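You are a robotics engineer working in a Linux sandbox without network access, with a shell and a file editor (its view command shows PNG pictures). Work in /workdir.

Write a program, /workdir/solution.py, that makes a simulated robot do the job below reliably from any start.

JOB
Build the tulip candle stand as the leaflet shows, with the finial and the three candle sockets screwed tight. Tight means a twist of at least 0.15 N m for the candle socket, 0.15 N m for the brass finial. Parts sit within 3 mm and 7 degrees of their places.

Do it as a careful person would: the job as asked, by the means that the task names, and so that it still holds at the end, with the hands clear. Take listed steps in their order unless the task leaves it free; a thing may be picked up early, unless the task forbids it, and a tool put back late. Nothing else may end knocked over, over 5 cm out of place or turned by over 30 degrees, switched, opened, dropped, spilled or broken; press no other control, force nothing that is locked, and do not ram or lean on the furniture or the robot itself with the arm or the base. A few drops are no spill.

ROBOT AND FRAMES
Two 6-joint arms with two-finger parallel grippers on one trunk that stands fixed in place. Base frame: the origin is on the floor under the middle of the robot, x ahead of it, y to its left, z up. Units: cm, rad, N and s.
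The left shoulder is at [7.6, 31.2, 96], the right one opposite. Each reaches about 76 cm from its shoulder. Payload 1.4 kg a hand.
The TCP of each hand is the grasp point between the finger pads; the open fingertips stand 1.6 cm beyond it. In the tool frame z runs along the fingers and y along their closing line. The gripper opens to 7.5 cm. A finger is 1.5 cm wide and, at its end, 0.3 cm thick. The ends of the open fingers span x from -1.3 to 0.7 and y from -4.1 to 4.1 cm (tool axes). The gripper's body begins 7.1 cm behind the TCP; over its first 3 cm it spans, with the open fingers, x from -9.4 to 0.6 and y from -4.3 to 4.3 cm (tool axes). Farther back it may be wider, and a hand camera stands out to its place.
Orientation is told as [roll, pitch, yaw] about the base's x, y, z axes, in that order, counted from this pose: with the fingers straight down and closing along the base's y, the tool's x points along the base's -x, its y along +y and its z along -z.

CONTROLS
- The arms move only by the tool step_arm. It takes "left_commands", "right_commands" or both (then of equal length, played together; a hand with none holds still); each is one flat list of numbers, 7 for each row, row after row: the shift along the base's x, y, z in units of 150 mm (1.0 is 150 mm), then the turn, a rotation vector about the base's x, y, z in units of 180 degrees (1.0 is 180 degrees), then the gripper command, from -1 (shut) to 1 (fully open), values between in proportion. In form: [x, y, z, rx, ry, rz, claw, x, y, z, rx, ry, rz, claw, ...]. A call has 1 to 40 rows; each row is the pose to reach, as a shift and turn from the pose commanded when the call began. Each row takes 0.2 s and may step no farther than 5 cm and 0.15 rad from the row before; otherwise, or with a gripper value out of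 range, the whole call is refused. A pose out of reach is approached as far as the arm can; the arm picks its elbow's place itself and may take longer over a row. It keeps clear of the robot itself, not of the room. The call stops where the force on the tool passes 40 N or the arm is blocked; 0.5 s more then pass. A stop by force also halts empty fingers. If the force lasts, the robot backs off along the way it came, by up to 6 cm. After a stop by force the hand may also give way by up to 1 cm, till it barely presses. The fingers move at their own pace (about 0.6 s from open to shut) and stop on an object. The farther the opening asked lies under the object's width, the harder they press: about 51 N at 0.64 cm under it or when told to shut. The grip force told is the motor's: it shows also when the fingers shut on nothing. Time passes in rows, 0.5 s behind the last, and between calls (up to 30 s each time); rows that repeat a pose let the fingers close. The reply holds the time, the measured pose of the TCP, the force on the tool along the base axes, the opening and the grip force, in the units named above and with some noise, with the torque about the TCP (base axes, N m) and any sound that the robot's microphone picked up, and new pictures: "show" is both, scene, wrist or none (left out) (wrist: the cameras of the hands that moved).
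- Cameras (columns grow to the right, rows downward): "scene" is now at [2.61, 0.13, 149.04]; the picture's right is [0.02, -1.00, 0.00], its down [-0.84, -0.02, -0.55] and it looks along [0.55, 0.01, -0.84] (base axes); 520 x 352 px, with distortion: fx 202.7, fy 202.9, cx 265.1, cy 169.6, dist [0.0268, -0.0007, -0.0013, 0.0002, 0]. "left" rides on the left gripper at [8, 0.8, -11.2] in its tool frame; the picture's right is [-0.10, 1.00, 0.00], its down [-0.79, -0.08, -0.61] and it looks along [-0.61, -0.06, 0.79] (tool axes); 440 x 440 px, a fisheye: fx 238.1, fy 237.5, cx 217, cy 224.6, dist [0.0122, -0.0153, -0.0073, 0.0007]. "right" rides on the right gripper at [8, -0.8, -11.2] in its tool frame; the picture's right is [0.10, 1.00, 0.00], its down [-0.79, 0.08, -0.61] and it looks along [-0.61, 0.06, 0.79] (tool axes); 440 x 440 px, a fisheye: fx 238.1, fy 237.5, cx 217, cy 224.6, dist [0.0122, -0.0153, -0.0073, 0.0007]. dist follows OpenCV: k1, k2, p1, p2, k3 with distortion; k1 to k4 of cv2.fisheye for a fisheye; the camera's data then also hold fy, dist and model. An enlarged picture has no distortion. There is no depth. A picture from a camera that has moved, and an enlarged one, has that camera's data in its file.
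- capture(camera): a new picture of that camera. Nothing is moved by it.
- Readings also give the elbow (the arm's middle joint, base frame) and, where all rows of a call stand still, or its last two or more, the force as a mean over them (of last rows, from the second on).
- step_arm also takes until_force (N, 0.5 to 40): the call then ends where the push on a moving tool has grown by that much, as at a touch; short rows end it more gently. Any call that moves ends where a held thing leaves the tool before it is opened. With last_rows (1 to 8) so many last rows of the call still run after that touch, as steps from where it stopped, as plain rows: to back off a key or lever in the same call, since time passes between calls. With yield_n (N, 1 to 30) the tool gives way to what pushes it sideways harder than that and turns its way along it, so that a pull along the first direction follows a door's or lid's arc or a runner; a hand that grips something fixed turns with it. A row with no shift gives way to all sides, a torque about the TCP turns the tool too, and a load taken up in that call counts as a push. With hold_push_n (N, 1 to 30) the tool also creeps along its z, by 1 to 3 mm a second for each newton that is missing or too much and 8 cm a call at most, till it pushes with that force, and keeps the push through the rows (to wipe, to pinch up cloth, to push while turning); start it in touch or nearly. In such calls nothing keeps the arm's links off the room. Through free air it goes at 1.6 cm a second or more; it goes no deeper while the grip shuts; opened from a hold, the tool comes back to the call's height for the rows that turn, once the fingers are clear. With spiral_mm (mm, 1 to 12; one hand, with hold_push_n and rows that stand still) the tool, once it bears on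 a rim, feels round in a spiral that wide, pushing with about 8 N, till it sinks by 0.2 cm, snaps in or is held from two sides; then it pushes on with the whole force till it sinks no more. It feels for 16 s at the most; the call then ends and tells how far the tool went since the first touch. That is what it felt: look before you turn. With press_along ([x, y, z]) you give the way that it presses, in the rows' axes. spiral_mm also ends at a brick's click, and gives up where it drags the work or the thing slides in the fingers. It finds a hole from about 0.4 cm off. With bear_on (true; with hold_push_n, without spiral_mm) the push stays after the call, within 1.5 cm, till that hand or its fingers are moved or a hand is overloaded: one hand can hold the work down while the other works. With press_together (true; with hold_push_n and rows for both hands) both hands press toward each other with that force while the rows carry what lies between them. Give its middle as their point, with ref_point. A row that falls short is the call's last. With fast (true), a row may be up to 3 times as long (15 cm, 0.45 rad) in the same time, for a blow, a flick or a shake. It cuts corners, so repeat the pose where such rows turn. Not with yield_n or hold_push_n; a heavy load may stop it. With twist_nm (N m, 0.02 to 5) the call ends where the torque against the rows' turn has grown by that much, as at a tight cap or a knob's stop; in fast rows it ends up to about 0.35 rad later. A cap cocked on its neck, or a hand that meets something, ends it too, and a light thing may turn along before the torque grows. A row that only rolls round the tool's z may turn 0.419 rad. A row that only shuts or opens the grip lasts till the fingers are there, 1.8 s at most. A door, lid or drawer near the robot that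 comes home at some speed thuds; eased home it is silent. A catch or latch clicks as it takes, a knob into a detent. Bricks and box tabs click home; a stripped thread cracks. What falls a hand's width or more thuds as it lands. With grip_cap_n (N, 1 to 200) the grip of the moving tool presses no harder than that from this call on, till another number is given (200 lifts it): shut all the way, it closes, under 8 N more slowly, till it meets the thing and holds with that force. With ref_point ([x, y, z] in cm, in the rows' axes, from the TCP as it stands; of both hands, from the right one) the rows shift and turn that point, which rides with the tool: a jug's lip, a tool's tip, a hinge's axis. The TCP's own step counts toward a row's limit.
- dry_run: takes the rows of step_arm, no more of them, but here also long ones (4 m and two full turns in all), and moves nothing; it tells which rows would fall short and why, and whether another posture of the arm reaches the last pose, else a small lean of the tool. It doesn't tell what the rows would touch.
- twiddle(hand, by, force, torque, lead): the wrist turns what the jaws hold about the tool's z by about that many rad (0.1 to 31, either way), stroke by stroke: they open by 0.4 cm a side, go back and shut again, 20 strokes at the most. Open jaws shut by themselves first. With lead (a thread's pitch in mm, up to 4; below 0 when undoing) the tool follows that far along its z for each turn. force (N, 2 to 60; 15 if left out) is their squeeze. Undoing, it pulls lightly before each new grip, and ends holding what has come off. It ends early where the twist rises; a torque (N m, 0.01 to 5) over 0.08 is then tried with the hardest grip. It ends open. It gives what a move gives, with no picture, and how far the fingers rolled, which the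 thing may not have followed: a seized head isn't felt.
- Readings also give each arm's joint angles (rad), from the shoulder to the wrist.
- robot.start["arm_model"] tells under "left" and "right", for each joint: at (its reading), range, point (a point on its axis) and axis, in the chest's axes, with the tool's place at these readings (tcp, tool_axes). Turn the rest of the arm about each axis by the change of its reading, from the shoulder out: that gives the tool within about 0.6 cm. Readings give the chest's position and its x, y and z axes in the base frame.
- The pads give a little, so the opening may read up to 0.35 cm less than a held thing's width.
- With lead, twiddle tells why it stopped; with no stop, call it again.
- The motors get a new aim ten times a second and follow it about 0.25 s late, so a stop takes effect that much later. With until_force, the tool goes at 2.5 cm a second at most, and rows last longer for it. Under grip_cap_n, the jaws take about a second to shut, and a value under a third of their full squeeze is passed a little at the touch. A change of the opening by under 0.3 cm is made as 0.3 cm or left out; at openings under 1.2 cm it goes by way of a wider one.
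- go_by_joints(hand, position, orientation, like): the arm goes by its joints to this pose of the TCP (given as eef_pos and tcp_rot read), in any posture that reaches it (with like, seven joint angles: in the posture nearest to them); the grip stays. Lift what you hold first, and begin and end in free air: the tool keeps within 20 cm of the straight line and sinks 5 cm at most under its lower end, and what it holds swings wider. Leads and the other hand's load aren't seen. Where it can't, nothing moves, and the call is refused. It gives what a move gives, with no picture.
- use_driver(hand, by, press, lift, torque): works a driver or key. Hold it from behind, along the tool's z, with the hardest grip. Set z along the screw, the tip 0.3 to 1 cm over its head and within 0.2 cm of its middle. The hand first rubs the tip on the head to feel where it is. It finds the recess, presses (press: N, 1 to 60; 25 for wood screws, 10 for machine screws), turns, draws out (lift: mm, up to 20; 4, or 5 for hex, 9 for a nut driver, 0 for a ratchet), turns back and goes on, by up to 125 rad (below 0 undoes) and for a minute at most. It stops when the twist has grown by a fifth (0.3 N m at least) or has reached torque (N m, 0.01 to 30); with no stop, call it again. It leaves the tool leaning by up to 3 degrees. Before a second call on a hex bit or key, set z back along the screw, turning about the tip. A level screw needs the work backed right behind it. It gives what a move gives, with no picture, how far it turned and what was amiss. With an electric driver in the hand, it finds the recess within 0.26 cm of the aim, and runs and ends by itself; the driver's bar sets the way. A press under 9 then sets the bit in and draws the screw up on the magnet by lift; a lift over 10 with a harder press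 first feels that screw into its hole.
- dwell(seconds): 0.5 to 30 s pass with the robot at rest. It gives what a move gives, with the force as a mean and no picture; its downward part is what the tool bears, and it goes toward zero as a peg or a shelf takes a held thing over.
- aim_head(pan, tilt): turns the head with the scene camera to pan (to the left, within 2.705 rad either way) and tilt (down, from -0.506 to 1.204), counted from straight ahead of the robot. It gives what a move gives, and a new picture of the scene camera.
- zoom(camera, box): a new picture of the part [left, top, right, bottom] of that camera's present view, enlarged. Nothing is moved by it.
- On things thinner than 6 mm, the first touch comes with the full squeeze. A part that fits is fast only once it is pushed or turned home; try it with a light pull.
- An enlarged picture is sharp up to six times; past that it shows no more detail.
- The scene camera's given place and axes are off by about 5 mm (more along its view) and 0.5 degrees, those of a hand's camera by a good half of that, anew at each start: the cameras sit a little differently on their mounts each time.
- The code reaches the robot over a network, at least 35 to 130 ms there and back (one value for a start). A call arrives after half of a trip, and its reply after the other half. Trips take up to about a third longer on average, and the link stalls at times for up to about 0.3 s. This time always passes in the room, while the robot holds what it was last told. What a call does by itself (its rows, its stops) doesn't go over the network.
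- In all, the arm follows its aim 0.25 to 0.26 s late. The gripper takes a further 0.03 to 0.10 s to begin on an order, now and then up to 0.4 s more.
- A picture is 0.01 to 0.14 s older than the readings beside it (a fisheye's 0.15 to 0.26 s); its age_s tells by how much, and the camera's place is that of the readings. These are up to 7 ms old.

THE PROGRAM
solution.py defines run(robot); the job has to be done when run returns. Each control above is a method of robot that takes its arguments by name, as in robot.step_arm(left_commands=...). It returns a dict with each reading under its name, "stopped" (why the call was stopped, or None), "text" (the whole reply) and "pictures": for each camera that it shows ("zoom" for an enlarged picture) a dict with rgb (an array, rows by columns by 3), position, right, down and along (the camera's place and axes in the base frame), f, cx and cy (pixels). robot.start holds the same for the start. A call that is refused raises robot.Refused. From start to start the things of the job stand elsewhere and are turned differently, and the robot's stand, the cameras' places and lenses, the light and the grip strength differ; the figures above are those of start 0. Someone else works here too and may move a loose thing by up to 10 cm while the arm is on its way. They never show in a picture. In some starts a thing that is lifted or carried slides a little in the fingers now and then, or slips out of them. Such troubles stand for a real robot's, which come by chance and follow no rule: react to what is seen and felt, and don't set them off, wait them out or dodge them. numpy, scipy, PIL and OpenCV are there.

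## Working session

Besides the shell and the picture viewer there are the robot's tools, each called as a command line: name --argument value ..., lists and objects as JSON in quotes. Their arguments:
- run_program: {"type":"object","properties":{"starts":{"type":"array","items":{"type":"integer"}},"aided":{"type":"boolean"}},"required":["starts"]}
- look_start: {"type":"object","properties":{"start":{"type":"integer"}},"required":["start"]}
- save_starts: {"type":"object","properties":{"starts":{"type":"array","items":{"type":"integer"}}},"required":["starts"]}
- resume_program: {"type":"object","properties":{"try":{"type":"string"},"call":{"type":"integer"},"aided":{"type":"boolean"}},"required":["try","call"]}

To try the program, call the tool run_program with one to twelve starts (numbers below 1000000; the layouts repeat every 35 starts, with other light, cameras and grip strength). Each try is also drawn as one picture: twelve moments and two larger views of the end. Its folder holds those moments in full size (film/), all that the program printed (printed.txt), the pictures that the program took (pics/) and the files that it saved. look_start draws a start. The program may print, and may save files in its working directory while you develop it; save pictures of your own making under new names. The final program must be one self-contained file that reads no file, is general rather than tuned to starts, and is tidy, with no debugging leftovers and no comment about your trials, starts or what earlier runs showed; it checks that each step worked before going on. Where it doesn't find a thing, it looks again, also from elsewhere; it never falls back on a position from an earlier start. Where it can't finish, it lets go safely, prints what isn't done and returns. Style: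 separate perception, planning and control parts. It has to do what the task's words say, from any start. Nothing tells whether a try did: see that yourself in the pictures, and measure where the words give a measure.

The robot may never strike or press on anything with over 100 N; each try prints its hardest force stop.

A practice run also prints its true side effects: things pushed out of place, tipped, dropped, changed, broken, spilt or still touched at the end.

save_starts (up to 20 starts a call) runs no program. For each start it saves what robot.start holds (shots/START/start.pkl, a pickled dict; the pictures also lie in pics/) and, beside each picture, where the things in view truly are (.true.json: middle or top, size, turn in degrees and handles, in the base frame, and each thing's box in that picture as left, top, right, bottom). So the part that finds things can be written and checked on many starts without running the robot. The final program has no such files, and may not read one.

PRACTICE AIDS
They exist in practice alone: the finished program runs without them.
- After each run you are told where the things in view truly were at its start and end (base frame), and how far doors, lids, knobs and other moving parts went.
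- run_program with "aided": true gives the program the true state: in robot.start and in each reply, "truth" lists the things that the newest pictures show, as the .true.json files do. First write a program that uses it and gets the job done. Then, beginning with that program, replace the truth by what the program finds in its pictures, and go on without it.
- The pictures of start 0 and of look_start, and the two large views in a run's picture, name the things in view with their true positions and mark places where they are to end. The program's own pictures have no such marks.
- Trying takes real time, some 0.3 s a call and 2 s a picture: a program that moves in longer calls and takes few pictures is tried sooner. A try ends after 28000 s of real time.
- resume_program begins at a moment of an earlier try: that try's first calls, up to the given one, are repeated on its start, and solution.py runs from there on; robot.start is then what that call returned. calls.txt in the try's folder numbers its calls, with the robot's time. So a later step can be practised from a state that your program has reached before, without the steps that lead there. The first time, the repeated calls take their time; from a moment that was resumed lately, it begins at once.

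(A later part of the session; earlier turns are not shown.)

run_program --starts '[71,77,80,81,87,88,70,72,75,84,86,89]' --aided true

```text
start 71: the program ran to its end; ended at 2475 s after 1163 calls; force stops 0; side effects: none; picture: runs/023_start71/film.png
truly, at the start (base frame, cm): candle stand foot middle [46.0, -9.5, 81.9], turned -77.0 degrees; wax pan middle [30.8, -36.4, 75.1], turned -90.0 degrees; short candle middle [31.0, 20.0, 77.7], turned -90.0 degrees; red tulip glass middle [30.8, -45.7, 79.1], turned -90.0 degrees; brass branch middle [48.2, 29.1, 77.0], turned -90.0 degrees; brass branch middle [39.6, 29.0, 77.0], turned -90.0 degrees; wax pan middle [39.4, -36.4, 75.1], turned -90.0 degrees; short candle middle [39.6, 20.0, 77.7], turned -90.0 degrees; red tulip glass middle [48.0, -45.7, 79.1], turned -90.0 degrees; red tulip glass middle [39.4, -45.7, 79.1], turned -90.0 degrees; wax pan middle [48.0, -36.4, 75.1], turned -90.0 degrees; short candle middle [48.2, 20.0, 77.7], turned -90.0 degrees; brass branch middle [31.0, 29.0, 77.0], turned -90.0 degrees; locking disc middle [42.6, 13.5, 75.1], turned -90.0 degrees; candle socket middle [30.8, -28.7, 75.9], turned -90.0 degrees; candle socket middle [39.4, -28.7, 75.9], turned -90.0 degrees
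truly, at the end (base frame, cm): candle stand foot middle [32.7, -5.3, 81.9], turned -84.0 degrees; wax pan middle [40.9, -4.7, 88.6], turned -8.0 degrees; short candle middle [41.0, -4.8, 92.7], turned -91.0 degrees; red tulip glass middle [41.0, -4.8, 92.8], turned 1.0 degrees; brass branch middle [29.7, -0.9, 86.9], turned 122.0 degrees; brass branch middle [30.3, -10.0, 86.9], turned -118.0 degrees; wax pan middle [28.1, 1.7, 88.6], turned -25.0 degrees; short candle middle [28.8, -12.8, 92.7], turned -128.0 degrees; red tulip glass middle [28.9, -12.7, 92.8], turned -31.0 degrees; red tulip glass middle [28.1, 1.8, 92.8], turned -11.0 degrees; wax pan middle [28.8, -12.7, 88.6], turned -16.0 degrees; short candle middle [28.0, 1.7, 92.7], turned -129.0 degrees; brass branch middle [37.8, -4.9, 86.9], turned 3.0 degrees; locking disc middle [32.6, -5.4, 88.1], turned -71.0 degrees; candle socket middle [41.0, -4.7, 89.6], turned -57.0 degrees; candle socket middle [28.0, 1.7, 89.6], turned -18.0 degrees
pan1 Trouble: the fingers met something on their way to the wax pan
pan3 Trouble: the wax pan is not where it was
The candle stand is built.
clock 2475.2

start 77: the program ran to its end; ended at 1662 s after 690 calls; force stops 0; side effects: laleh pan2 on the floor; picture: runs/023_start77/film.png
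truly, at the start (base frame, cm): candle stand foot middle [41.4, -2.8, 81.9], turned -90.0 degrees; wax pan middle [26.8, -30.3, 75.1], turned -86.0 degrees; short candle middle [26.9, 23.6, 77.7], turned -85.0 degrees; red tulip glass middle [27.4, -39.6, 79.1], turned -86.0 degrees; brass branch middle [43.3, 34.0, 77.0], turned -85.0 degrees; brass branch middle [34.7, 33.3, 77.0], turned -85.0 degrees; wax pan middle [35.4, -29.7, 75.1], turned -86.0 degrees; short candle middle [35.5, 24.3, 77.7], turned -85.0 degrees; red tulip glass middle [44.5, -38.5, 79.1], turned -86.0 degrees; red tulip glass middle [36.0, -39.0, 79.1], turned -86.0 degrees; wax pan middle [43.9, -29.2, 75.1], turned -86.0 degrees; short candle middle [44.0, 25.0, 77.7], turned -85.0 degrees; brass branch middle [26.2, 32.6, 77.0], turned -85.0 degrees; locking disc middle [39.0, 18.1, 75.1], turned -85.0 degrees; candle socket middle [26.3, -22.6, 75.9], turned -86.0 degrees; candle socket middle [34.9, -22.1, 75.9], turned -86.0 degrees
truly, at the end (base frame, cm): candle stand foot middle [28.8, -3.9, 81.9], turned -75.0 degrees; wax pan middle [22.8, 2.1, 88.6], turned 62.0 degrees; short candle middle [26.9, 23.6, 77.7], turned -85.0 degrees; red tulip glass middle [27.6, -39.4, 79.1], turned -89.0 degrees; brass branch middle [33.7, -2.5, 86.9], turned 15.0 degrees; brass branch middle [25.0, -0.2, 86.9], turned 135.0 degrees; wax pan middle [36.8, -1.6, 88.6], turned -81.0 degrees; short candle middle [35.5, 24.3, 77.7], turned -85.0 degrees; red tulip glass middle [44.5, -38.5, 79.1], turned -86.0 degrees; red tulip glass middle [36.0, -39.0, 79.1], turned -86.0 degrees; wax pan middle [-4.6, -56.1, 0.5], turned 153.0 degrees; short candle middle [44.0, 25.0, 77.7], turned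 -85.0 degrees; brass branch middle [27.2, -9.0, 86.9], turned -106.0 degrees; locking disc middle [28.7, -4.0, 88.1], turned -124.0 degrees; candle socket middle [26.3, -22.6, 75.9], turned -86.0 degrees; candle socket middle [34.9, -22.1, 75.9], turned -86.0 degrees
pan1 Trouble: the fingers met something on their way to the wax pan
pan1 Trouble: the foot is not where it was
pan1 Trouble: there is no good place for the wax pan
pan1 Trouble: the wax pan has slipped
pan2 Trouble: the fingers met something on their way to the wax pan
pan2 Trouble: the fingers met something on their way to the wax pan
pan2 Trouble: the right arm fell short
pan2 Trouble: the right arm fell short
pan3 Trouble: no arm can take a wax pan to its place
pan3 Trouble: no arm can take a wax pan to its place
pan3 Trouble: no arm can take a wax pan to its place
pan3 Trouble: no arm can take a wax pan to its place
Not done: 1 x wax pan, 3 x candle socket, 3 x candle, 3 x glass
clock 1598.2

start 80: the program ran to its end; ended at 2589 s after 1268 calls; force stops 0; side effects: none; picture: runs/023_start80/film.png
truly, at the start (base frame, cm): candle stand foot middle [55.7, 9.7, 81.9], turned -66.0 degrees; wax pan middle [40.6, -22.9, 75.1], turned -90.0 degrees; short candle middle [41.8, 36.5, 77.7], turned -90.0 degrees; red tulip glass middle [40.6, -32.2, 79.1], turned -90.0 degrees; brass branch middle [59.0, 45.5, 77.0], turned -90.0 degrees; brass branch middle [50.4, 45.5, 77.0], turned -90.0 degrees; wax pan middle [49.2, -22.9, 75.1], turned -90.0 degrees; short candle middle [50.4, 36.5, 77.7], turned -90.0 degrees; red tulip glass middle [57.8, -32.3, 79.1], turned -90.0 degrees; red tulip glass middle [49.2, -32.2, 79.1], turned -90.0 degrees; wax pan middle [57.8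, -23.0, 75.1], turned -90.0 degrees; short candle middle [59.0, 36.4, 77.7], turned -90.0 degrees; brass branch middle [41.8, 45.5, 77.0], turned -90.0 degrees; locking disc middle [53.3, 30.0, 75.1], turned -90.0 degrees; candle socket middle [40.7, -15.2, 75.9], turned -90.0 degrees; candle socket middle [49.3, -15.2, 75.9], turned -90.0 degrees
truly, at the end (base frame, cm): candle stand foot middle [42.6, -2.0, 81.9], turned -98.0 degrees; wax pan middle [50.7, -3.5, 88.6], turned -64.0 degrees; short candle middle [50.7, -3.6, 92.7], turned -141.0 degrees; red tulip glass middle [50.7, -3.6, 92.8], turned -50.0 degrees; brass branch middle [40.6, 2.9, 86.9], turned 109.0 degrees; brass branch middle [47.6, -2.9, 86.9], turned -12.0 degrees; wax pan middle [39.7, 5.9, 88.6], turned 13.0 degrees; short candle middle [36.9, -8.2, 92.7], turned -151.0 degrees; red tulip glass middle [36.9, -8.4, 92.8], turned -52.0 degrees; red tulip glass middle [39.6, 6.0, 92.8], turned -39.0 degrees; wax pan middle [36.9, -8.3, 88.6], turned 97.0 degrees; short candle middle [39.6, 5.9, 92.7], turned -142.0 degrees; brass branch middle [39.0, -5.9, 86.9], turned -132.0 degrees; locking disc middle [42.4, -1.9, 88.1], turned -85.0 degrees; brass finial middle [42.5, -2.0, 90.8], turned -85.0 degrees; brass branch tray middle [53.4, 39.0, 75.2], turned -90.0 degrees
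place_foot Trouble: stopped in row 19 (right hand): the arm was blocked; the commanded pose is now the measured
place_foot Trouble: stopped in row 7 (right hand): the arm was blocked; the commanded pose is now the measured 
finial1 Trouble: the finial is not where it was
pan3 Trouble: stopped in row 12 (right hand): the held thing left the tool; the commanded pose is now the
socket3 Trouble: the fingers met something on their way to the candle socket
socket3 Trouble: the fingers met something on their way to the candle socket
The candle stand is built.
clock 2589.4

start 81: the program ran to its end; ended at 2301 s after 1052 calls; force stops 0; side effects: none; picture: runs/023_start81/film.png
truly, at the start (base frame, cm): candle stand foot middle [46.8, -2.4, 81.9], turned -121.0 degrees; wax pan middle [32.5, -33.0, 75.1], turned -86.0 degrees; short candle middle [32.4, 23.8, 77.7], turned -94.0 degrees; red tulip glass middle [33.1, -42.3, 79.1], turned -86.0 degrees; brass branch middle [50.2, 31.6, 77.0], turned -94.0 degrees; brass branch middle [41.6, 32.2, 77.0], turned -94.0 degrees; wax pan middle [41.1, -32.4, 75.1], turned -86.0 degrees; short candle middle [41.0, 23.2, 77.7], turned -94.0 degrees; red tulip glass middle [50.3, -41.2, 79.1], turned -86.0 degrees; red tulip glass middle [41.7, -41.7, 79.1], turned -86.0 degrees; wax pan middle [49.6, -31.9, 75.1], turned -86.0 degrees; short candle middle [49.5, 22.6, 77.7], turned -94.0 degrees; brass branch middle [33.1, 32.9, 77.0], turned -94.0 degrees; locking disc middle [43.5, 16.5, 75.1], turned -94.0 degrees; candle socket middle [32.0, -25.3, 75.9], turned -86.0 degrees; candle socket middle [40.6, -24.8, 75.9], turned -86.0 degrees
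truly, at the end (base frame, cm): candle stand foot middle [34.7, -2.1, 81.9], turned -108.0 degrees; wax pan middle [33.2, 6.1, 88.6], turned -30.0 degrees; short candle middle [42.4, -5.1, 92.7], turned -104.0 degrees; red tulip glass middle [33.2, 6.2, 92.8], turned -16.0 degrees; brass branch middle [33.7, 3.1, 86.9], turned 98.0 degrees; brass branch middle [30.5, -5.4, 86.9], turned -142.0 degrees; wax pan middle [42.4, -5.0, 88.6], turned 8.0 degrees; short candle middle [28.0, -7.3, 92.7], turned -144.0 degrees; red tulip glass middle [28.1, -7.3, 92.8], turned -25.0 degrees; red tulip glass middle [42.4, -5.0, 92.8], turned -35.0 degrees; wax pan middle [28.1, -7.3, 88.6], turned -51.0 degrees; short candle middle [33.3, 6.2, 92.7], turned -124.0 degrees; brass branch middle [39.5, -3.9, 86.9], turned -22.0 degrees; locking disc middle [34.6, -2.0, 88.1], turned -104.0 degrees; candle socket middle [42.4, -5.1, 89.6], turned -42.0 degrees; candle socket middle [28.0, -7.3, 89.6], turned -35.0 degrees
pan2 Trouble: the wax pan is not where it was
The candle stand is built.
clock 2300.4

start 87: the program ran to its end; ended at 3183 s after 1653 calls; force stops 0; side effects: none; picture: runs/023_start87/film.png
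truly, at the start (base frame, cm): candle stand foot middle [42.5, -1.5, 81.9], turned -78.0 degrees; wax pan middle [33.1, -30.1, 75.1], turned -89.0 degrees; short candle middle [31.4, 26.4, 77.7], turned -91.0 degrees; red tulip glass middle [33.3, -39.4, 79.1], turned -89.0 degrees; brass branch middle [48.8, 35.1, 77.0], turned -91.0 degrees; brass branch middle [40.2, 35.3, 77.0], turned -91.0 degrees; wax pan middle [41.7, -30.0, 75.1], turned -89.0 degrees; short candle middle [40.0, 26.2, 77.7], turned -91.0 degrees; red tulip glass middle [50.5, -39.2, 79.1], turned -89.0 degrees; red tulip glass middle [41.9, -39.3, 79.1], turned -89.0 degrees; wax pan middle [50.3, -29.9, 75.1], turned -89.0 degrees; short candle middle [48.6, 26.0, 77.7], turned -91.0 degrees; brass branch middle [31.6, 35.5, 77.0], turned -91.0 degrees; locking disc middle [42.9, 19.7, 75.1], turned -91.0 degrees; candle socket middle [33.0, -22.4, 75.9], turned -89.0 degrees; candle socket middle [41.6, -22.3, 75.9], turned -89.0 degrees
truly, at the end (base frame, cm): candle stand foot middle [34.7, -3.5, 81.9], turned -114.0 degrees; wax pan middle [33.9, 5.0, 88.6], turned -29.0 degrees; short candle middle [42.3, -6.9, 92.7], turned -102.0 degrees; red tulip glass middle [33.9, 5.0, 92.8], turned -19.0 degrees; brass branch middle [34.1, 1.8, 86.9], turned 95.0 degrees; brass branch middle [30.3, -6.3, 86.9], turned -148.0 degrees; wax pan middle [42.3, -6.8, 88.6], turned -60.0 degrees; short candle middle [27.7, -8.1, 92.7], turned -140.0 degrees; red tulip glass middle [27.7, -8.0, 92.8], turned -28.0 degrees; red tulip glass middle [42.4, -6.8, 92.8], turned -48.0 degrees; wax pan middle [27.7, -8.0, 88.6], turned -43.0 degrees; short candle middle [33.9, 4.8, 92.7], turned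 -131.0 degrees; brass branch middle [39.4, -5.5, 86.9], turned -24.0 degrees; locking disc middle [34.6, -3.4, 88.1], turned -52.0 degrees; candle socket middle [27.6, -8.0, 89.6], turned -61.0 degrees; brass finial middle [34.6, -3.4, 90.8], turned -141.0 degrees
branch3 Trouble: the branch does not go into its pocket
branch3 Trouble: the branch does not go into its pocket
branch3 Trouble: the branch does not go into its pocket
The candle stand is built.
clock 3182.6

start 88: the program ran to its end; ended at 2440 s after 1150 calls; force stops 0; side effects: none; picture: runs/023_start88/film.png
truly, at the start (base frame, cm): candle stand foot middle [43.2, -5.3, 81.9], turned -111.0 degrees; wax pan middle [32.8, -31.3, 75.1], turned -88.0 degrees; short candle middle [33.0, 25.0, 77.7], turned -83.0 degrees; red tulip glass middle [33.2, -40.6, 79.1], turned -88.0 degrees; brass branch middle [49.0, 36.0, 77.0], turned -83.0 degrees; brass branch middle [40.5, 35.0, 77.0], turned -83.0 degrees; wax pan middle [41.4, -30.9, 75.1], turned -88.0 degrees; short candle middle [41.5, 26.0, 77.7], turned -83.0 degrees; red tulip glass middle [50.3, -39.9, 79.1], turned -88.0 degrees; red tulip glass middle [41.8, -40.2, 79.1], turned -88.0 degrees; wax pan middle [50.0, -30.6, 75.1], turned -88.0 degrees; short candle middle [50.1, 27.0, 77.7], turned -83.0 degrees; brass branch middle [32.0, 34.0, 77.0], turned -83.0 degrees; locking disc middle [45.3, 19.9, 75.1], turned -83.0 degrees; candle socket middle [32.5, -23.6, 75.9], turned -88.0 degrees; candle socket middle [41.1, -23.2, 75.9], turned -88.0 degrees
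truly, at the end (base frame, cm): candle stand foot middle [34.9, -3.4, 81.9], turned -69.0 degrees; wax pan middle [42.7, -0.7, 88.6], turned -40.0 degrees; short candle middle [33.1, -11.6, 92.7], turned -129.0 degrees; red tulip glass middle [42.6, -0.7, 92.8], turned -26.0 degrees; brass branch middle [30.8, 0.0, 86.9], turned 139.0 degrees; brass branch middle [39.7, -1.7, 86.9], turned 18.0 degrees; wax pan middle [28.4, 2.0, 88.6], turned -50.0 degrees; short candle middle [42.7, -0.8, 92.7], turned -113.0 degrees; red tulip glass middle [33.0, -11.6, 92.8], turned -77.0 degrees; red tulip glass middle [28.4, 2.1, 92.8], turned -21.0 degrees; wax pan middle [33.0, -11.6, 88.6], turned -69.0 degrees; short candle middle [28.5, 2.0, 92.7], turned -132.0 degrees; brass branch middle [33.7, -8.6, 86.9], turned -103.0 degrees; locking disc middle [34.8, -3.5, 88.1], turned -63.0 degrees; candle socket middle [28.4, 2.0, 89.6], turned -21.0 degrees; brass finial middle [34.8, -3.4, 90.8], turned -123.0 degrees
glass3 Trouble: the glass is not where it was
glass3 Trouble: the glass is not where it was
The candle stand is built.
clock 2439.8

start 70: the program ran to its end; ended at 2333 s after 1113 calls; force stops 0; side effects: none; picture: runs/023_start70/film.png
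truly, at the start (base frame, cm): candle stand foot middle [48.1, 2.4, 81.9], turned -118.0 degrees; wax pan middle [37.9, -23.5, 75.1], turned -93.0 degrees; short candle middle [36.4, 26.9, 77.7], turned -92.0 degrees; red tulip glass middle [37.4, -32.8, 79.1], turned -93.0 degrees; brass branch middle [53.9, 35.2, 77.0], turned -92.0 degrees; brass branch middle [45.3, 35.6, 77.0], turned -92.0 degrees; wax pan middle [46.5, -24.0, 75.1], turned -93.0 degrees; short candle middle [45.0, 26.5, 77.7], turned -92.0 degrees; red tulip glass middle [54.6, -33.7, 79.1], turned -93.0 degrees; red tulip glass middle [46.0, -33.3, 79.1], turned -93.0 degrees; wax pan middle [55.1, -24.4, 75.1], turned -93.0 degrees; short candle middle [53.6, 26.2, 77.7], turned -92.0 degrees; brass branch middle [36.7, 35.9, 77.0], turned -92.0 degrees; locking disc middle [47.7, 19.9, 75.1], turned -92.0 degrees; candle socket middle [38.3, -15.8, 75.9], turned -93.0 degrees; candle socket middle [46.9, -16.3, 75.9], turned -93.0 degrees
truly, at the end (base frame, cm): candle stand foot middle [39.8, -2.2, 81.9], turned -112.0 degrees; wax pan middle [38.9, 6.3, 88.6], turned -45.0 degrees; short candle middle [47.3, -5.6, 92.7], turned -121.0 degrees; red tulip glass middle [38.9, 6.3, 92.8], turned -34.0 degrees; brass branch middle [39.1, 3.1, 86.9], turned 95.0 degrees; brass branch middle [35.5, -5.2, 86.9], turned -145.0 degrees; wax pan middle [47.4, -5.5, 88.6], turned -53.0 degrees; short candle middle [32.9, -7.0, 92.7], turned -142.0 degrees; red tulip glass middle [32.9, -6.9, 92.8], turned -54.0 degrees; red tulip glass middle [47.4, -5.6, 92.8], turned -62.0 degrees; wax pan middle [32.8, -7.0, 88.6], turned -53.0 degrees; short candle middle [38.8, 6.2, 92.7], turned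 -136.0 degrees; brass branch middle [44.5, -4.3, 86.9], turned -25.0 degrees; locking disc middle [39.7, -2.1, 88.1], turned -103.0 degrees; brass finial middle [39.7, -2.1, 90.8], turned -78.0 degrees; brass branch tray middle [48.1, 28.9, 75.2], turned -92.0 degrees
socket1 Trouble: the candle socket is not where it was
The candle stand is built.
clock 2333.1

start 72: the program ran to its end; ended at 2605 s after 1293 calls; force stops 0; side effects: none; picture: runs/023_start72/film.png
truly, at the start (base frame, cm): candle stand foot middle [55.0, -0.5, 81.9], turned -97.0 degrees; wax pan middle [40.6, -26.4, 75.1], turned -90.0 degrees; short candle middle [41.7, 22.5, 77.7], turned -89.0 degrees; red tulip glass middle [40.6, -35.7, 79.1], turned -90.0 degrees; brass branch middle [58.7, 31.8, 77.0], turned -89.0 degrees; brass branch middle [50.1, 31.7, 77.0], turned -89.0 degrees; wax pan middle [49.2, -26.4, 75.1], turned -90.0 degrees; short candle middle [50.2, 22.6, 77.7], turned -89.0 degrees; red tulip glass middle [57.8, -35.6, 79.1], turned -90.0 degrees; red tulip glass middle [49.2, -35.7, 79.1], turned -90.0 degrees; wax pan middle [57.8, -26.3, 75.1], turned -90.0 degrees; short candle middle [58.8, 22.8, 77.7], turned -89.0 degrees; brass branch middle [41.5, 31.6, 77.0], turned -89.0 degrees; locking disc middle [53.3, 16.2, 75.1], turned -89.0 degrees; candle socket middle [40.5, -18.7, 75.9], turned -90.0 degrees; candle socket middle [49.1, -18.7, 75.9], turned -90.0 degrees
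truly, at the end (base frame, cm): candle stand foot middle [43.4, -1.9, 81.9], turned -110.0 degrees; wax pan middle [51.0, -5.2, 88.6], turned -63.0 degrees; short candle middle [51.1, -5.2, 92.7], turned -117.0 degrees; red tulip glass middle [42.4, 6.5, 92.8], turned -28.0 degrees; brass branch middle [42.7, 3.3, 86.9], turned 96.0 degrees; brass branch middle [39.2, -5.1, 86.9], turned -144.0 degrees; wax pan middle [42.3, 6.4, 88.6], turned -54.0 degrees; short candle middle [36.7, -7.0, 92.7], turned -129.0 degrees; red tulip glass middle [36.7, -6.9, 92.8], turned -40.0 degrees; red tulip glass middle [51.1, -5.1, 92.8], turned -50.0 degrees; wax pan middle [36.8, -7.0, 88.6], turned -53.0 degrees; short candle middle [42.3, 6.4, 92.7], turned -109.0 degrees; brass branch middle [48.2, -3.9, 86.9], turned -24.0 degrees; locking disc middle [43.4, -1.9, 88.1], turned -123.0 degrees; brass finial middle [43.4, -1.9, 90.8], turned -70.0 degrees; tulip glass tray middle [52.2, -27.9, 74.7], turned -90.0 degrees
calibrate Trouble: the foot is not where it was
branch3 Trouble: the branch does not go into its pocket
The candle stand is built.
clock 2604.4

start 75: the program ran to its end; ended at 2298 s after 1009 calls; force stops 0; side effects: none; picture: runs/023_start75/film.png
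truly, at the start (base frame, cm): candle stand foot middle [48.7, 2.6, 81.9], turned -69.0 degrees; wax pan middle [36.7, -24.7, 75.1], turned -93.0 degrees; short candle middle [38.3, 28.2, 77.7], turned -81.0 degrees; red tulip glass middle [36.3, -34.0, 79.1], turned -93.0 degrees; brass branch middle [53.9, 39.8, 77.0], turned -81.0 degrees; brass branch middle [45.4, 38.5, 77.0], turned -81.0 degrees; wax pan middle [45.3, -25.2, 75.1], turned -93.0 degrees; short candle middle [46.8, 29.5, 77.7], turned -81.0 degrees; red tulip glass middle [53.5, -34.9, 79.1], turned -93.0 degrees; red tulip glass middle [44.9, -34.4, 79.1], turned -93.0 degrees; wax pan middle [53.9, -25.6, 75.1], turned -93.0 degrees; short candle middle [55.3, 30.8, 77.7], turned -81.0 degrees; brass branch middle [36.9, 37.2, 77.0], turned -81.0 degrees; locking disc middle [50.8, 23.6, 75.1], turned -81.0 degrees; candle socket middle [37.1, -17.0, 75.9], turned -93.0 degrees; candle socket middle [45.7, -17.5, 75.9], turned -93.0 degrees
truly, at the end (base frame, cm): candle stand foot middle [38.2, -1.5, 81.9], turned -112.0 degrees; wax pan middle [37.4, 6.9, 88.6], turned -32.0 degrees; short candle middle [45.8, -4.9, 92.7], turned -120.0 degrees; red tulip glass middle [37.3, 6.9, 92.8], turned -32.0 degrees; brass branch middle [37.5, 3.7, 86.9], turned 95.0 degrees; brass branch middle [33.9, -4.6, 86.9], turned -145.0 degrees; wax pan middle [45.8, -4.9, 88.6], turned -76.0 degrees; short candle middle [31.3, -6.3, 92.7], turned -130.0 degrees; red tulip glass middle [31.4, -6.4, 92.8], turned -44.0 degrees; red tulip glass middle [45.8, -4.9, 92.8], turned -51.0 degrees; wax pan middle [31.3, -6.3, 88.6], turned -36.0 degrees; short candle middle [37.3, 6.8, 92.7], turned -121.0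 degrees; brass branch middle [42.9, -3.6, 86.9], turned -25.0 degrees; locking disc middle [38.1, -1.6, 88.1], turned -127.0 degrees; brass finial middle [38.1, -1.5, 90.8], turned -102.0 degrees; brass branch tray middle [49.4, 32.5, 75.2], turned -81.0 degrees
socket1 Trouble: the candle socket is not where it was
The candle stand is built.
clock 2297.3

start 84: the program ran to its end; ended at 2381 s after 1140 calls; force stops 0; side effects: none; picture: runs/023_start84/film.png
truly, at the start (base frame, cm): candle stand foot middle [53.7, 1.0, 81.9], turned -78.0 degrees; wax pan middle [36.7, -29.6, 75.1], turned -92.0 degrees; short candle middle [38.3, 26.4, 77.7], turned -86.0 degrees; red tulip glass middle [36.4, -38.9, 79.1], turned -92.0 degrees; brass branch middle [54.9, 36.6, 77.0], turned -86.0 degrees; brass branch middle [46.3, 36.0, 77.0], turned -86.0 degrees; wax pan middle [45.3, -29.9, 75.1], turned -92.0 degrees; short candle middle [46.9, 27.0, 77.7], turned -86.0 degrees; red tulip glass middle [53.6, -39.4, 79.1], turned -92.0 degrees; red tulip glass middle [45.0, -39.2, 79.1], turned -92.0 degrees; wax pan middle [53.9, -30.1, 75.1], turned -92.0 degrees; short candle middle [55.5, 27.5, 77.7], turned -86.0 degrees; brass branch middle [37.8, 35.5, 77.0], turned -86.0 degrees; locking disc middle [50.3, 20.7, 75.1], turned -86.0 degrees; candle socket middle [36.9, -21.9, 75.9], turned -92.0 degrees; candle socket middle [45.5, -22.2, 75.9], turned -92.0 degrees
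truly, at the end (base frame, cm): candle stand foot middle [39.4, -5.4, 81.9], turned -114.0 degrees; wax pan middle [38.8, 3.1, 88.6], turned -46.0 degrees; short candle middle [46.9, -8.9, 92.7], turned -115.0 degrees; red tulip glass middle [38.9, 3.1, 92.8], turned -29.0 degrees; brass branch middle [39.0, -0.1, 86.9], turned 92.0 degrees; brass branch middle [35.0, -8.3, 86.9], turned -148.0 degrees; wax pan middle [47.0, -9.0, 88.6], turned -63.0 degrees; short candle middle [32.3, -9.9, 92.7], turned -144.0 degrees; red tulip glass middle [32.4, -9.9, 92.8], turned -42.0 degrees; red tulip glass middle [46.9, -9.0, 92.8], turned -51.0 degrees; wax pan middle [32.3, -9.9, 88.6], turned -56.0 degrees; short candle middle [38.8, 3.1, 92.7], turned -125.0 degrees; brass branch middle [44.1, -7.5, 86.9], turned -25.0 degrees; locking disc middle [39.3, -5.3, 88.1], turned -48.0 degrees; brass finial middle [39.3, -5.3, 90.8], turned -94.0 degrees; tulip glass tray middle [48.3, -31.5, 74.7], turned -92.0 degrees
The candle stand is built.
clock 2380.7

start 86: the program ran to its end; ended at 2847 s after 1455 calls; force stops 0; side effects: none; picture: runs/023_start86/film.png
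truly, at the start (base frame, cm): candle stand foot middle [52.8, 0.0, 81.9], turned -71.0 degrees; wax pan middle [37.3, -24.5, 75.1], turned -94.0 degrees; short candle middle [36.3, 30.9, 77.7], turned -89.0 degrees; red tulip glass middle [36.6, -33.8, 79.1], turned -94.0 degrees; brass branch middle [53.3, 40.4, 77.0], turned -89.0 degrees; brass branch middle [44.7, 40.2, 77.0], turned -89.0 degrees; wax pan middle [45.9, -25.2, 75.1], turned -94.0 degrees; short candle middle [44.9, 31.1, 77.7], turned -89.0 degrees; red tulip glass middle [53.8, -35.1, 79.1], turned -94.0 degrees; red tulip glass middle [45.2, -34.5, 79.1], turned -94.0 degrees; wax pan middle [54.5, -25.8, 75.1], turned -94.0 degrees; short candle middle [53.5, 31.4, 77.7], turned -89.0 degrees; brass branch middle [36.1, 40.0, 77.0], turned -89.0 degrees; locking disc middle [48.1, 24.7, 75.1], turned -89.0 degrees; candle socket middle [37.9, -16.9, 75.9], turned -94.0 degrees; candle socket middle [46.5, -17.5, 75.9], turned -94.0 degrees
truly, at the end (base frame, cm): candle stand foot middle [38.8, -3.7, 81.9], turned -115.0 degrees; wax pan middle [38.4, 4.7, 88.6], turned -42.0 degrees; short candle middle [46.1, -7.7, 92.7], turned -103.0 degrees; red tulip glass middle [38.4, 4.6, 92.8], turned -34.0 degrees; brass branch middle [38.4, 1.5, 86.9], turned 91.0 degrees; brass branch middle [34.3, -6.5, 86.9], turned -149.0 degrees; wax pan middle [46.0, -7.7, 88.6], turned -82.0 degrees; short candle middle [31.5, -8.2, 92.7], turned -136.0 degrees; red tulip glass middle [31.6, -8.1, 92.8], turned -55.0 degrees; red tulip glass middle [46.0, -7.6, 92.8], turned -62.0 degrees; wax pan middle [31.6, -8.2, 88.6], turned -58.0 degrees; short candle middle [38.4, 4.7, 92.7], turned -131.0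 degrees; brass branch middle [43.3, -6.1, 86.9], turned -29.0 degrees; locking disc middle [38.7, -3.7, 88.1], turned -114.0 degrees; brass finial middle [38.7, -3.7, 90.8], turned -147.0 degrees; brass branch tray middle [47.8, 33.7, 75.2], turned -89.0 degrees
branch3 Trouble: the branch does not go into its pocket
candle1 Trouble: the candle does not go on its place
The candle stand is built.
clock 2846.7

start 89: the program ran to its end; ended at 2286 s after 1018 calls; force stops 0; side effects: none; picture: runs/023_start89/film.png
truly, at the start (base frame, cm): candle stand foot middle [47.2, -4.4, 81.9], turned -112.0 degrees; wax pan middle [36.9, -32.8, 75.1], turned -92.0 degrees; short candle middle [37.2, 21.2, 77.7], turned -87.0 degrees; red tulip glass middle [36.6, -42.1, 79.1], turned -92.0 degrees; brass branch middle [53.9, 31.1, 77.0], turned -87.0 degrees; brass branch middle [45.3, 30.7, 77.0], turned -87.0 degrees; wax pan middle [45.5, -33.0, 75.1], turned -92.0 degrees; short candle middle [45.7, 21.6, 77.7], turned -87.0 degrees; red tulip glass middle [53.8, -42.6, 79.1], turned -92.0 degrees; red tulip glass middle [45.2, -42.3, 79.1], turned -92.0 degrees; wax pan middle [54.1, -33.3, 75.1], turned -92.0 degrees; short candle middle [54.3, 22.1, 77.7], turned -87.0 degrees; brass branch middle [36.7, 30.2, 77.0], turned -87.0 degrees; locking disc middle [49.1, 15.3, 75.1], turned -87.0 degrees; candle socket middle [37.1, -25.1, 75.9], turned -92.0 degrees; candle socket middle [45.7, -25.3, 75.9], turned -92.0 degrees
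truly, at the end (base frame, cm): candle stand foot middle [38.4, -2.6, 81.9], turned -65.0 degrees; wax pan middle [46.0, 0.6, 88.6], turned -45.0 degrees; short candle middle [37.4, -10.9, 92.7], turned -128.0 degrees; red tulip glass middle [46.1, 0.6, 92.8], turned -33.0 degrees; brass branch middle [34.1, 0.5, 86.9], turned 143.0 degrees; brass branch middle [43.2, -0.6, 86.9], turned 22.0 degrees; wax pan middle [31.7, 2.3, 88.6], turned -48.0 degrees; short candle middle [46.1, 0.6, 92.7], turned -108.0 degrees; red tulip glass middle [37.4, -11.0, 92.8], turned -53.0 degrees; red tulip glass middle [31.7, 2.4, 92.8], turned -21.0 degrees; wax pan middle [37.5, -10.9, 88.6], turned -63.0 degrees; short candle middle [31.6, 2.4, 92.7], turned -128.0 degrees; brass branch middle [37.8, -7.8, 86.9], turned -97.0 degrees; locking disc middle [38.4, -2.6, 88.1], turned -58.0 degrees; candle socket middle [46.1, 0.6, 89.6], turned -74.0 degrees; brass finial middle [38.4, -2.6, 90.8], turned -106.0 degrees
The candle stand is built.
clock 2286.3
```

```bash
cd /workdir; cp -r src old/src_023; grep -n "STEP\|Trouble\|Giving" runs/023_start77/log.txt | cut -c1-150; awk '/STEP pan1/,/STEP pan2/' runs/023_start77/log.txt | cut -c1-220
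```

```text
2:STEP look_round clock 0 
5:STEP calibrate clock 4 
10:STEP calibrate clock 40 
15:STEP place_foot clock 59 
22:STEP branch1 clock 91 [28.8 -6.2 84.2]
72:STEP branch2 clock 207 [29.9 -3.6 84.3]
102:STEP branch3 clock 319 [26.8 -3.8 84.3]
146:STEP disc1 clock 434 [28.3 -4.5 87.5]
166:STEP finial1 clock 525 [28.3 -4.5 88.6]
224:STEP pan1 clock 934 [35.2  0.4 88.1]
228:Trouble: the fingers met something on their way to the wax pan
242:Trouble: the foot is not where it was
255:Trouble: there is no good place for the wax pan
264:Trouble: the wax pan has slipped
291:STEP pan2 clock 1278 [22.7  1.5 88.1]
295:Trouble: the fingers met something on their way to the wax pan
302:Trouble: the fingers met something on their way to the wax pan
316:Trouble: the right arm fell short
319:Trouble: the right arm fell short
347:STEP pan3 clock 1500 [ 26.2 -12.4  88.2]
368:Trouble: no arm can take a wax pan to its place
372:Trouble: no arm can take a wax pan to its place
376:Trouble: no arm can take a wax pan to its place
380:Trouble: no arm can take a wax pan to its place
384:Trouble: no arm can take a wax pan to its place
388:Trouble: no arm can take a wax pan to its place
392:Trouble: no arm can take a wax pan to its place
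396:Trouble: no arm can take a wax pan to its place
397:Giving up: no attempt worked
STEP pan1 clock 934 [35.2  0.4 88.1]
    choose_fetch right at [ 26.  -31.1  74.5] tilt 30 az -59
  #99 approach>check_round: right 0.58/172 d0.0; glass 0.68/340 d0.9; glass 0.64/444 d0.7; pan 0.61/369 d1.2; pan 0.61/372 d1.6; socket 0.66/177 d1.6; socket 0.63/204 d2.1
  #100 pick>approach: right 0.70/149 d0.1; glass 0.76/116 d0.8; pan 0.55/333 d0.5; pan 0.59/367 d0.6; socket 0.68/123 d0.3
Trouble: the fingers met something on their way to the wax pan
  #101 survey: foot 0.43/392 d1.3; branch 0.14/198 d1.5; branch 0.02/196 d1.6; branch 0.05/197 d1.2; disc 0.71/171 d1.5; finial 0.52/163 d1.6
  #102 survey: glass 0.00/0,0.00/0,0.75/444 d0.2; glass 0.00/0,0.00/0,0.73/447 d0.3; glass 0.00/0,0.00/0,0.73/444 d0.2; pan 0.73/326,0.00/0,0.71/373 d0.2; pan 0.67/206,0.00/0,0.70/374 d0.2; pan 0.56/84,0.00/0,0.68/374 d0
    adopt foot [25.7 -4.3 74. ] lean 0 yaw -168 score 0.35
  #103 survey: foot 0.42/390,0.36/236,0.47/314 d28.1
    survey lost [] foot [28.5 -4.5 74. ]
    choose_fetch right at [ 34.8 -30.7  74.5] tilt 30 az 0
  #104 approach>check_round: right 0.85/172 d0.1; glass 0.69/214 d3.4; glass 0.62/223 d3.3; glass 0.67/446 d3.3; pan 0.58/368 d3.3; pan 0.56/371 d3.3; pan 0.58/210 d3.4; socket 0.65/179 d3.2; socket 0.62/124 d3.3; socket
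  #105 pick>approach: right 0.76/149 d0.1; glass 0.69/91 d0.9; pan 0.55/361 d0.9; pan 0.48/366 d0.6; pan 0.46/143 d0.8
  #106 pick>approach: right 0.63/102 d0.1; pan 0.54/362 d1.1
    clasp w 5.61 sq 20
  #107 pick: right 0.53/86 d0.0; pan 0.51/361 d0.5
  #108 line_up: right 0.71/133,0.48/102 d0.1; pan 0.58/362,0.68/250 d2.2; branch 0.04/189,0.14/241 d2.4; disc 0.80/27,0.56/65 d2.1; finial 0.69/62,0.70/36 d1.8
    inspect miss [-2.7  2.6 52.1 -1.4  1.5  0. ] sd [0.3 0.6 0.3]
Trouble: the foot is not where it was
  #109 survey: branch 0.06/199 d0.9; branch 0.05/196 d0.5; branch 0.01/196 d1.0; disc 0.70/171 d0.7; finial 0.53/162 d0.8; foot 0.41/388 d0.5
  #110 survey: glass 0.00/0,0.00/0,0.75/443 d0.1; glass 0.00/0,0.00/0,0.73/448 d0.2; glass 0.00/0,0.00/0,0.74/445 d0.1; pan 0.72/326,0.00/0,0.70/373 d0.1; pan 0.70/178,0.00/0,0.71/375 d3.1; pan 0.56/84,0.00/0,0.68/374 d0
    survey lost [foot] foot [28.5 -4.5 74. ]
    adopt foot [ 60.7 -36.5  73.9] lean 0 yaw 149 score 0.35
  #111 need>search_with: foot 0.20/533 d41.4
    choose_fetch right at [ 43.5 -30.4  74.5] tilt 30 az 0
  #112 approach>check_round: right 0.85/172 d0.0; glass 0.71/444 d2.7; glass 0.70/193 d3.0; pan 0.61/371 d2.3; pan 0.62/165 d1.5; socket 0.67/107 d2.3; socket 0.63/181 d2.1
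  #113 pick>approach: right 0.77/145 d0.0; glass 0.73/86 d0.5; pan 0.46/367 d0.6; pan 0.39/131 d0.5; socket 0.63/134 d0.7
  #114 pick>approach: right 0.62/101 d0.0; pan 0.55/362 d0.4
    clasp w 5.61 sq 20
  #115 pick: right 0.54/85 d0.0; pan 0.49/362 d0.8
  #116 pick retry: right 0.54/85 d0.0; pan 0.49/362 d0.8
Trouble: there is no good place for the wax pan
  #117 survey: branch 0.05/182 d204.5; branch 0.04/69 d203.9; branch 0.01/63 d204.7; disc 0.04/154 d204.4; finial 0.03/169 d204.4; foot 0.09/431 d204.3
  #118 survey: glass 0.00/0,0.00/0,0.75/442 d0.1; glass 0.00/0,0.00/0,0.73/448 d0.1; glass 0.00/0,0.00/0,0.74/447 d0.1; pan 0.69/177,0.00/0,0.71/375 d0.1; pan 0.55/85,0.00/0,0.67/374 d0.1; socket 0.65/207,0.00/0,0.62/207
    survey lost [foot] foot [ 63.2 -40.3  73.9]
   [call 482: heard: thud, thud, thud]
    adopt foot [28.9 -5.4 73.9] lean 0 yaw 138 score 0.44
  #119 need>search_with: foot 0.37/480 d5.0
  #120 line_up: right 0.74/142,0.60/106 d0.1; pan 0.08/360,0.11/244 d0.9; branch 0.66/191,0.62/211 d12.8; disc 0.64/43,0.00/0 d12.9; finial 0.64/69,0.00/0 d12.5
    inspect miss [ 1.5 -8.1 51.1 -3.1  5.6  0. ] sd [0.5 0.4 0.3]
Trouble: the wax pan has slipped
  #121 survey: branch 0.48/202 d5.4; branch 0.63/194 d4.2; branch 0.61/202 d5.1; disc 0.69/170 d4.9; finial 0.51/164 d4.7; foot 0.60/369 d4.6
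  #122 survey: glass 0.00/0,0.00/0,0.42/442 d0.1; glass 0.00/0,0.00/0,0.73/448 d0.1; glass 0.00/0,0.00/0,0.74/447 d0.1; pan 0.69/177,0.00/0,0.72/375 d0.1; pan 0.56/85,0.00/0,0.68/374 d0.1; socket 0.64/207,0.00/0,0.65/207
    adopt glass [ 26.8 -40.3  74.5] lean 0 yaw 0 score 0.84
  #123 survey: glass 0.00/0,0.00/0,0.75/443 d0.8
    survey lost [wax pan] foot [28.5 -4.5 74. ]
  #124 examine>examine: right 0.68/161 d0.0; glass 0.64/212 d11.8; glass 0.53/355 d11.2; pan 0.67/371 d13.1; pan 0.62/374 d12.9
  #125 examine>examine: glass 0.70/440,0.68/435 d0.0
    examined glass OK [ 26.6 -40.2  79.6] lean 0 yaw 0 ([27.6, -39.4, 79.1], 0, -89.0)
    choose_fetch right at [ 34.5 -31.1  74.6] tilt 30 az 0
  #126 approach>check_round: right 0.83/172 d0.1; glass 0.62/215 d4.5; glass 0.66/445 d4.0; pan 0.57/372 d4.2; pan 0.56/221 d3.7; socket 0.64/179 d4.5; socket 0.59/112 d4.0; socket 0.62/168 d5.3; glass 0.64/232 d2.8
  #127 pick>approach: right 0.78/147 d0.0; glass 0.67/92 d1.0; pan 0.50/367 d1.2; pan 0.45/153 d0.5; socket 0.69/111 d0.6
  #128 pick>approach: right 0.65/102 d0.0; pan 0.54/361 d0.2
    clasp w 5.61 sq 20
  #129 pick: right 0.55/87 d0.0; pan 0.48/362 d0.8
  #130 pick retry: right 0.55/88 d0.0; pan 0.52/362 d2.3
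  #131 line_up: right 0.77/130,0.66/98 d0.0; pan 0.52/362,0.74/126 d3.5; branch 0.71/190,0.57/240 d2.2; disc 0.91/30,0.64/61 d1.6; finial 0.58/55,0.66/26 d1.5
    inspect miss [-2.1 -0.8 53.9 -1.1  0.9  0. ] sd [0.2 0.3 0.2]
  #132 line_up>poise: right 0.64/95,0.32/91 d0.0; pan 0.46/363,0.64/244 d0.2; branch 0.83/67,0.59/176 d0.4
    inspect miss [-0.2  0.4 18.9 -0.1 -0.7  0. ] sd [0.2 0.1 0.1]
    align [-0.2  0.  13.4 -0.5 -0.6  0. ]
    align [-0.1  0.4  8.2 -0.3 -0.8  0. ]
  #133 lower: right 0.66/109,0.25/74 d0.0; pan 0.46/297,0.56/250 d0.2; branch 0.40/14,0.59/112 d0.3; foot 0.00/0,0.74/75 d0.3
    inspect miss [ 0.5  0.7  0.7 -0.3 -0.9  0. ] sd [0.1 0.3 0.1]
  #134 check_seated: right 0.59/65,0.54/53 d0.0; branch 0.61/58,0.55/146 d0.8; pan 0.54/354,0.60/314 d1.9; foot 0.63/7,0.76/100 d0.9
    inspect miss [ 0.6  0.6  1.  -0.  -0.4  0. ] sd [0.1 0.1 0.1]
== checkpoint pan2 at call 539
STEP pan2 clock 1278 [22.7  1.5 88.1]
```

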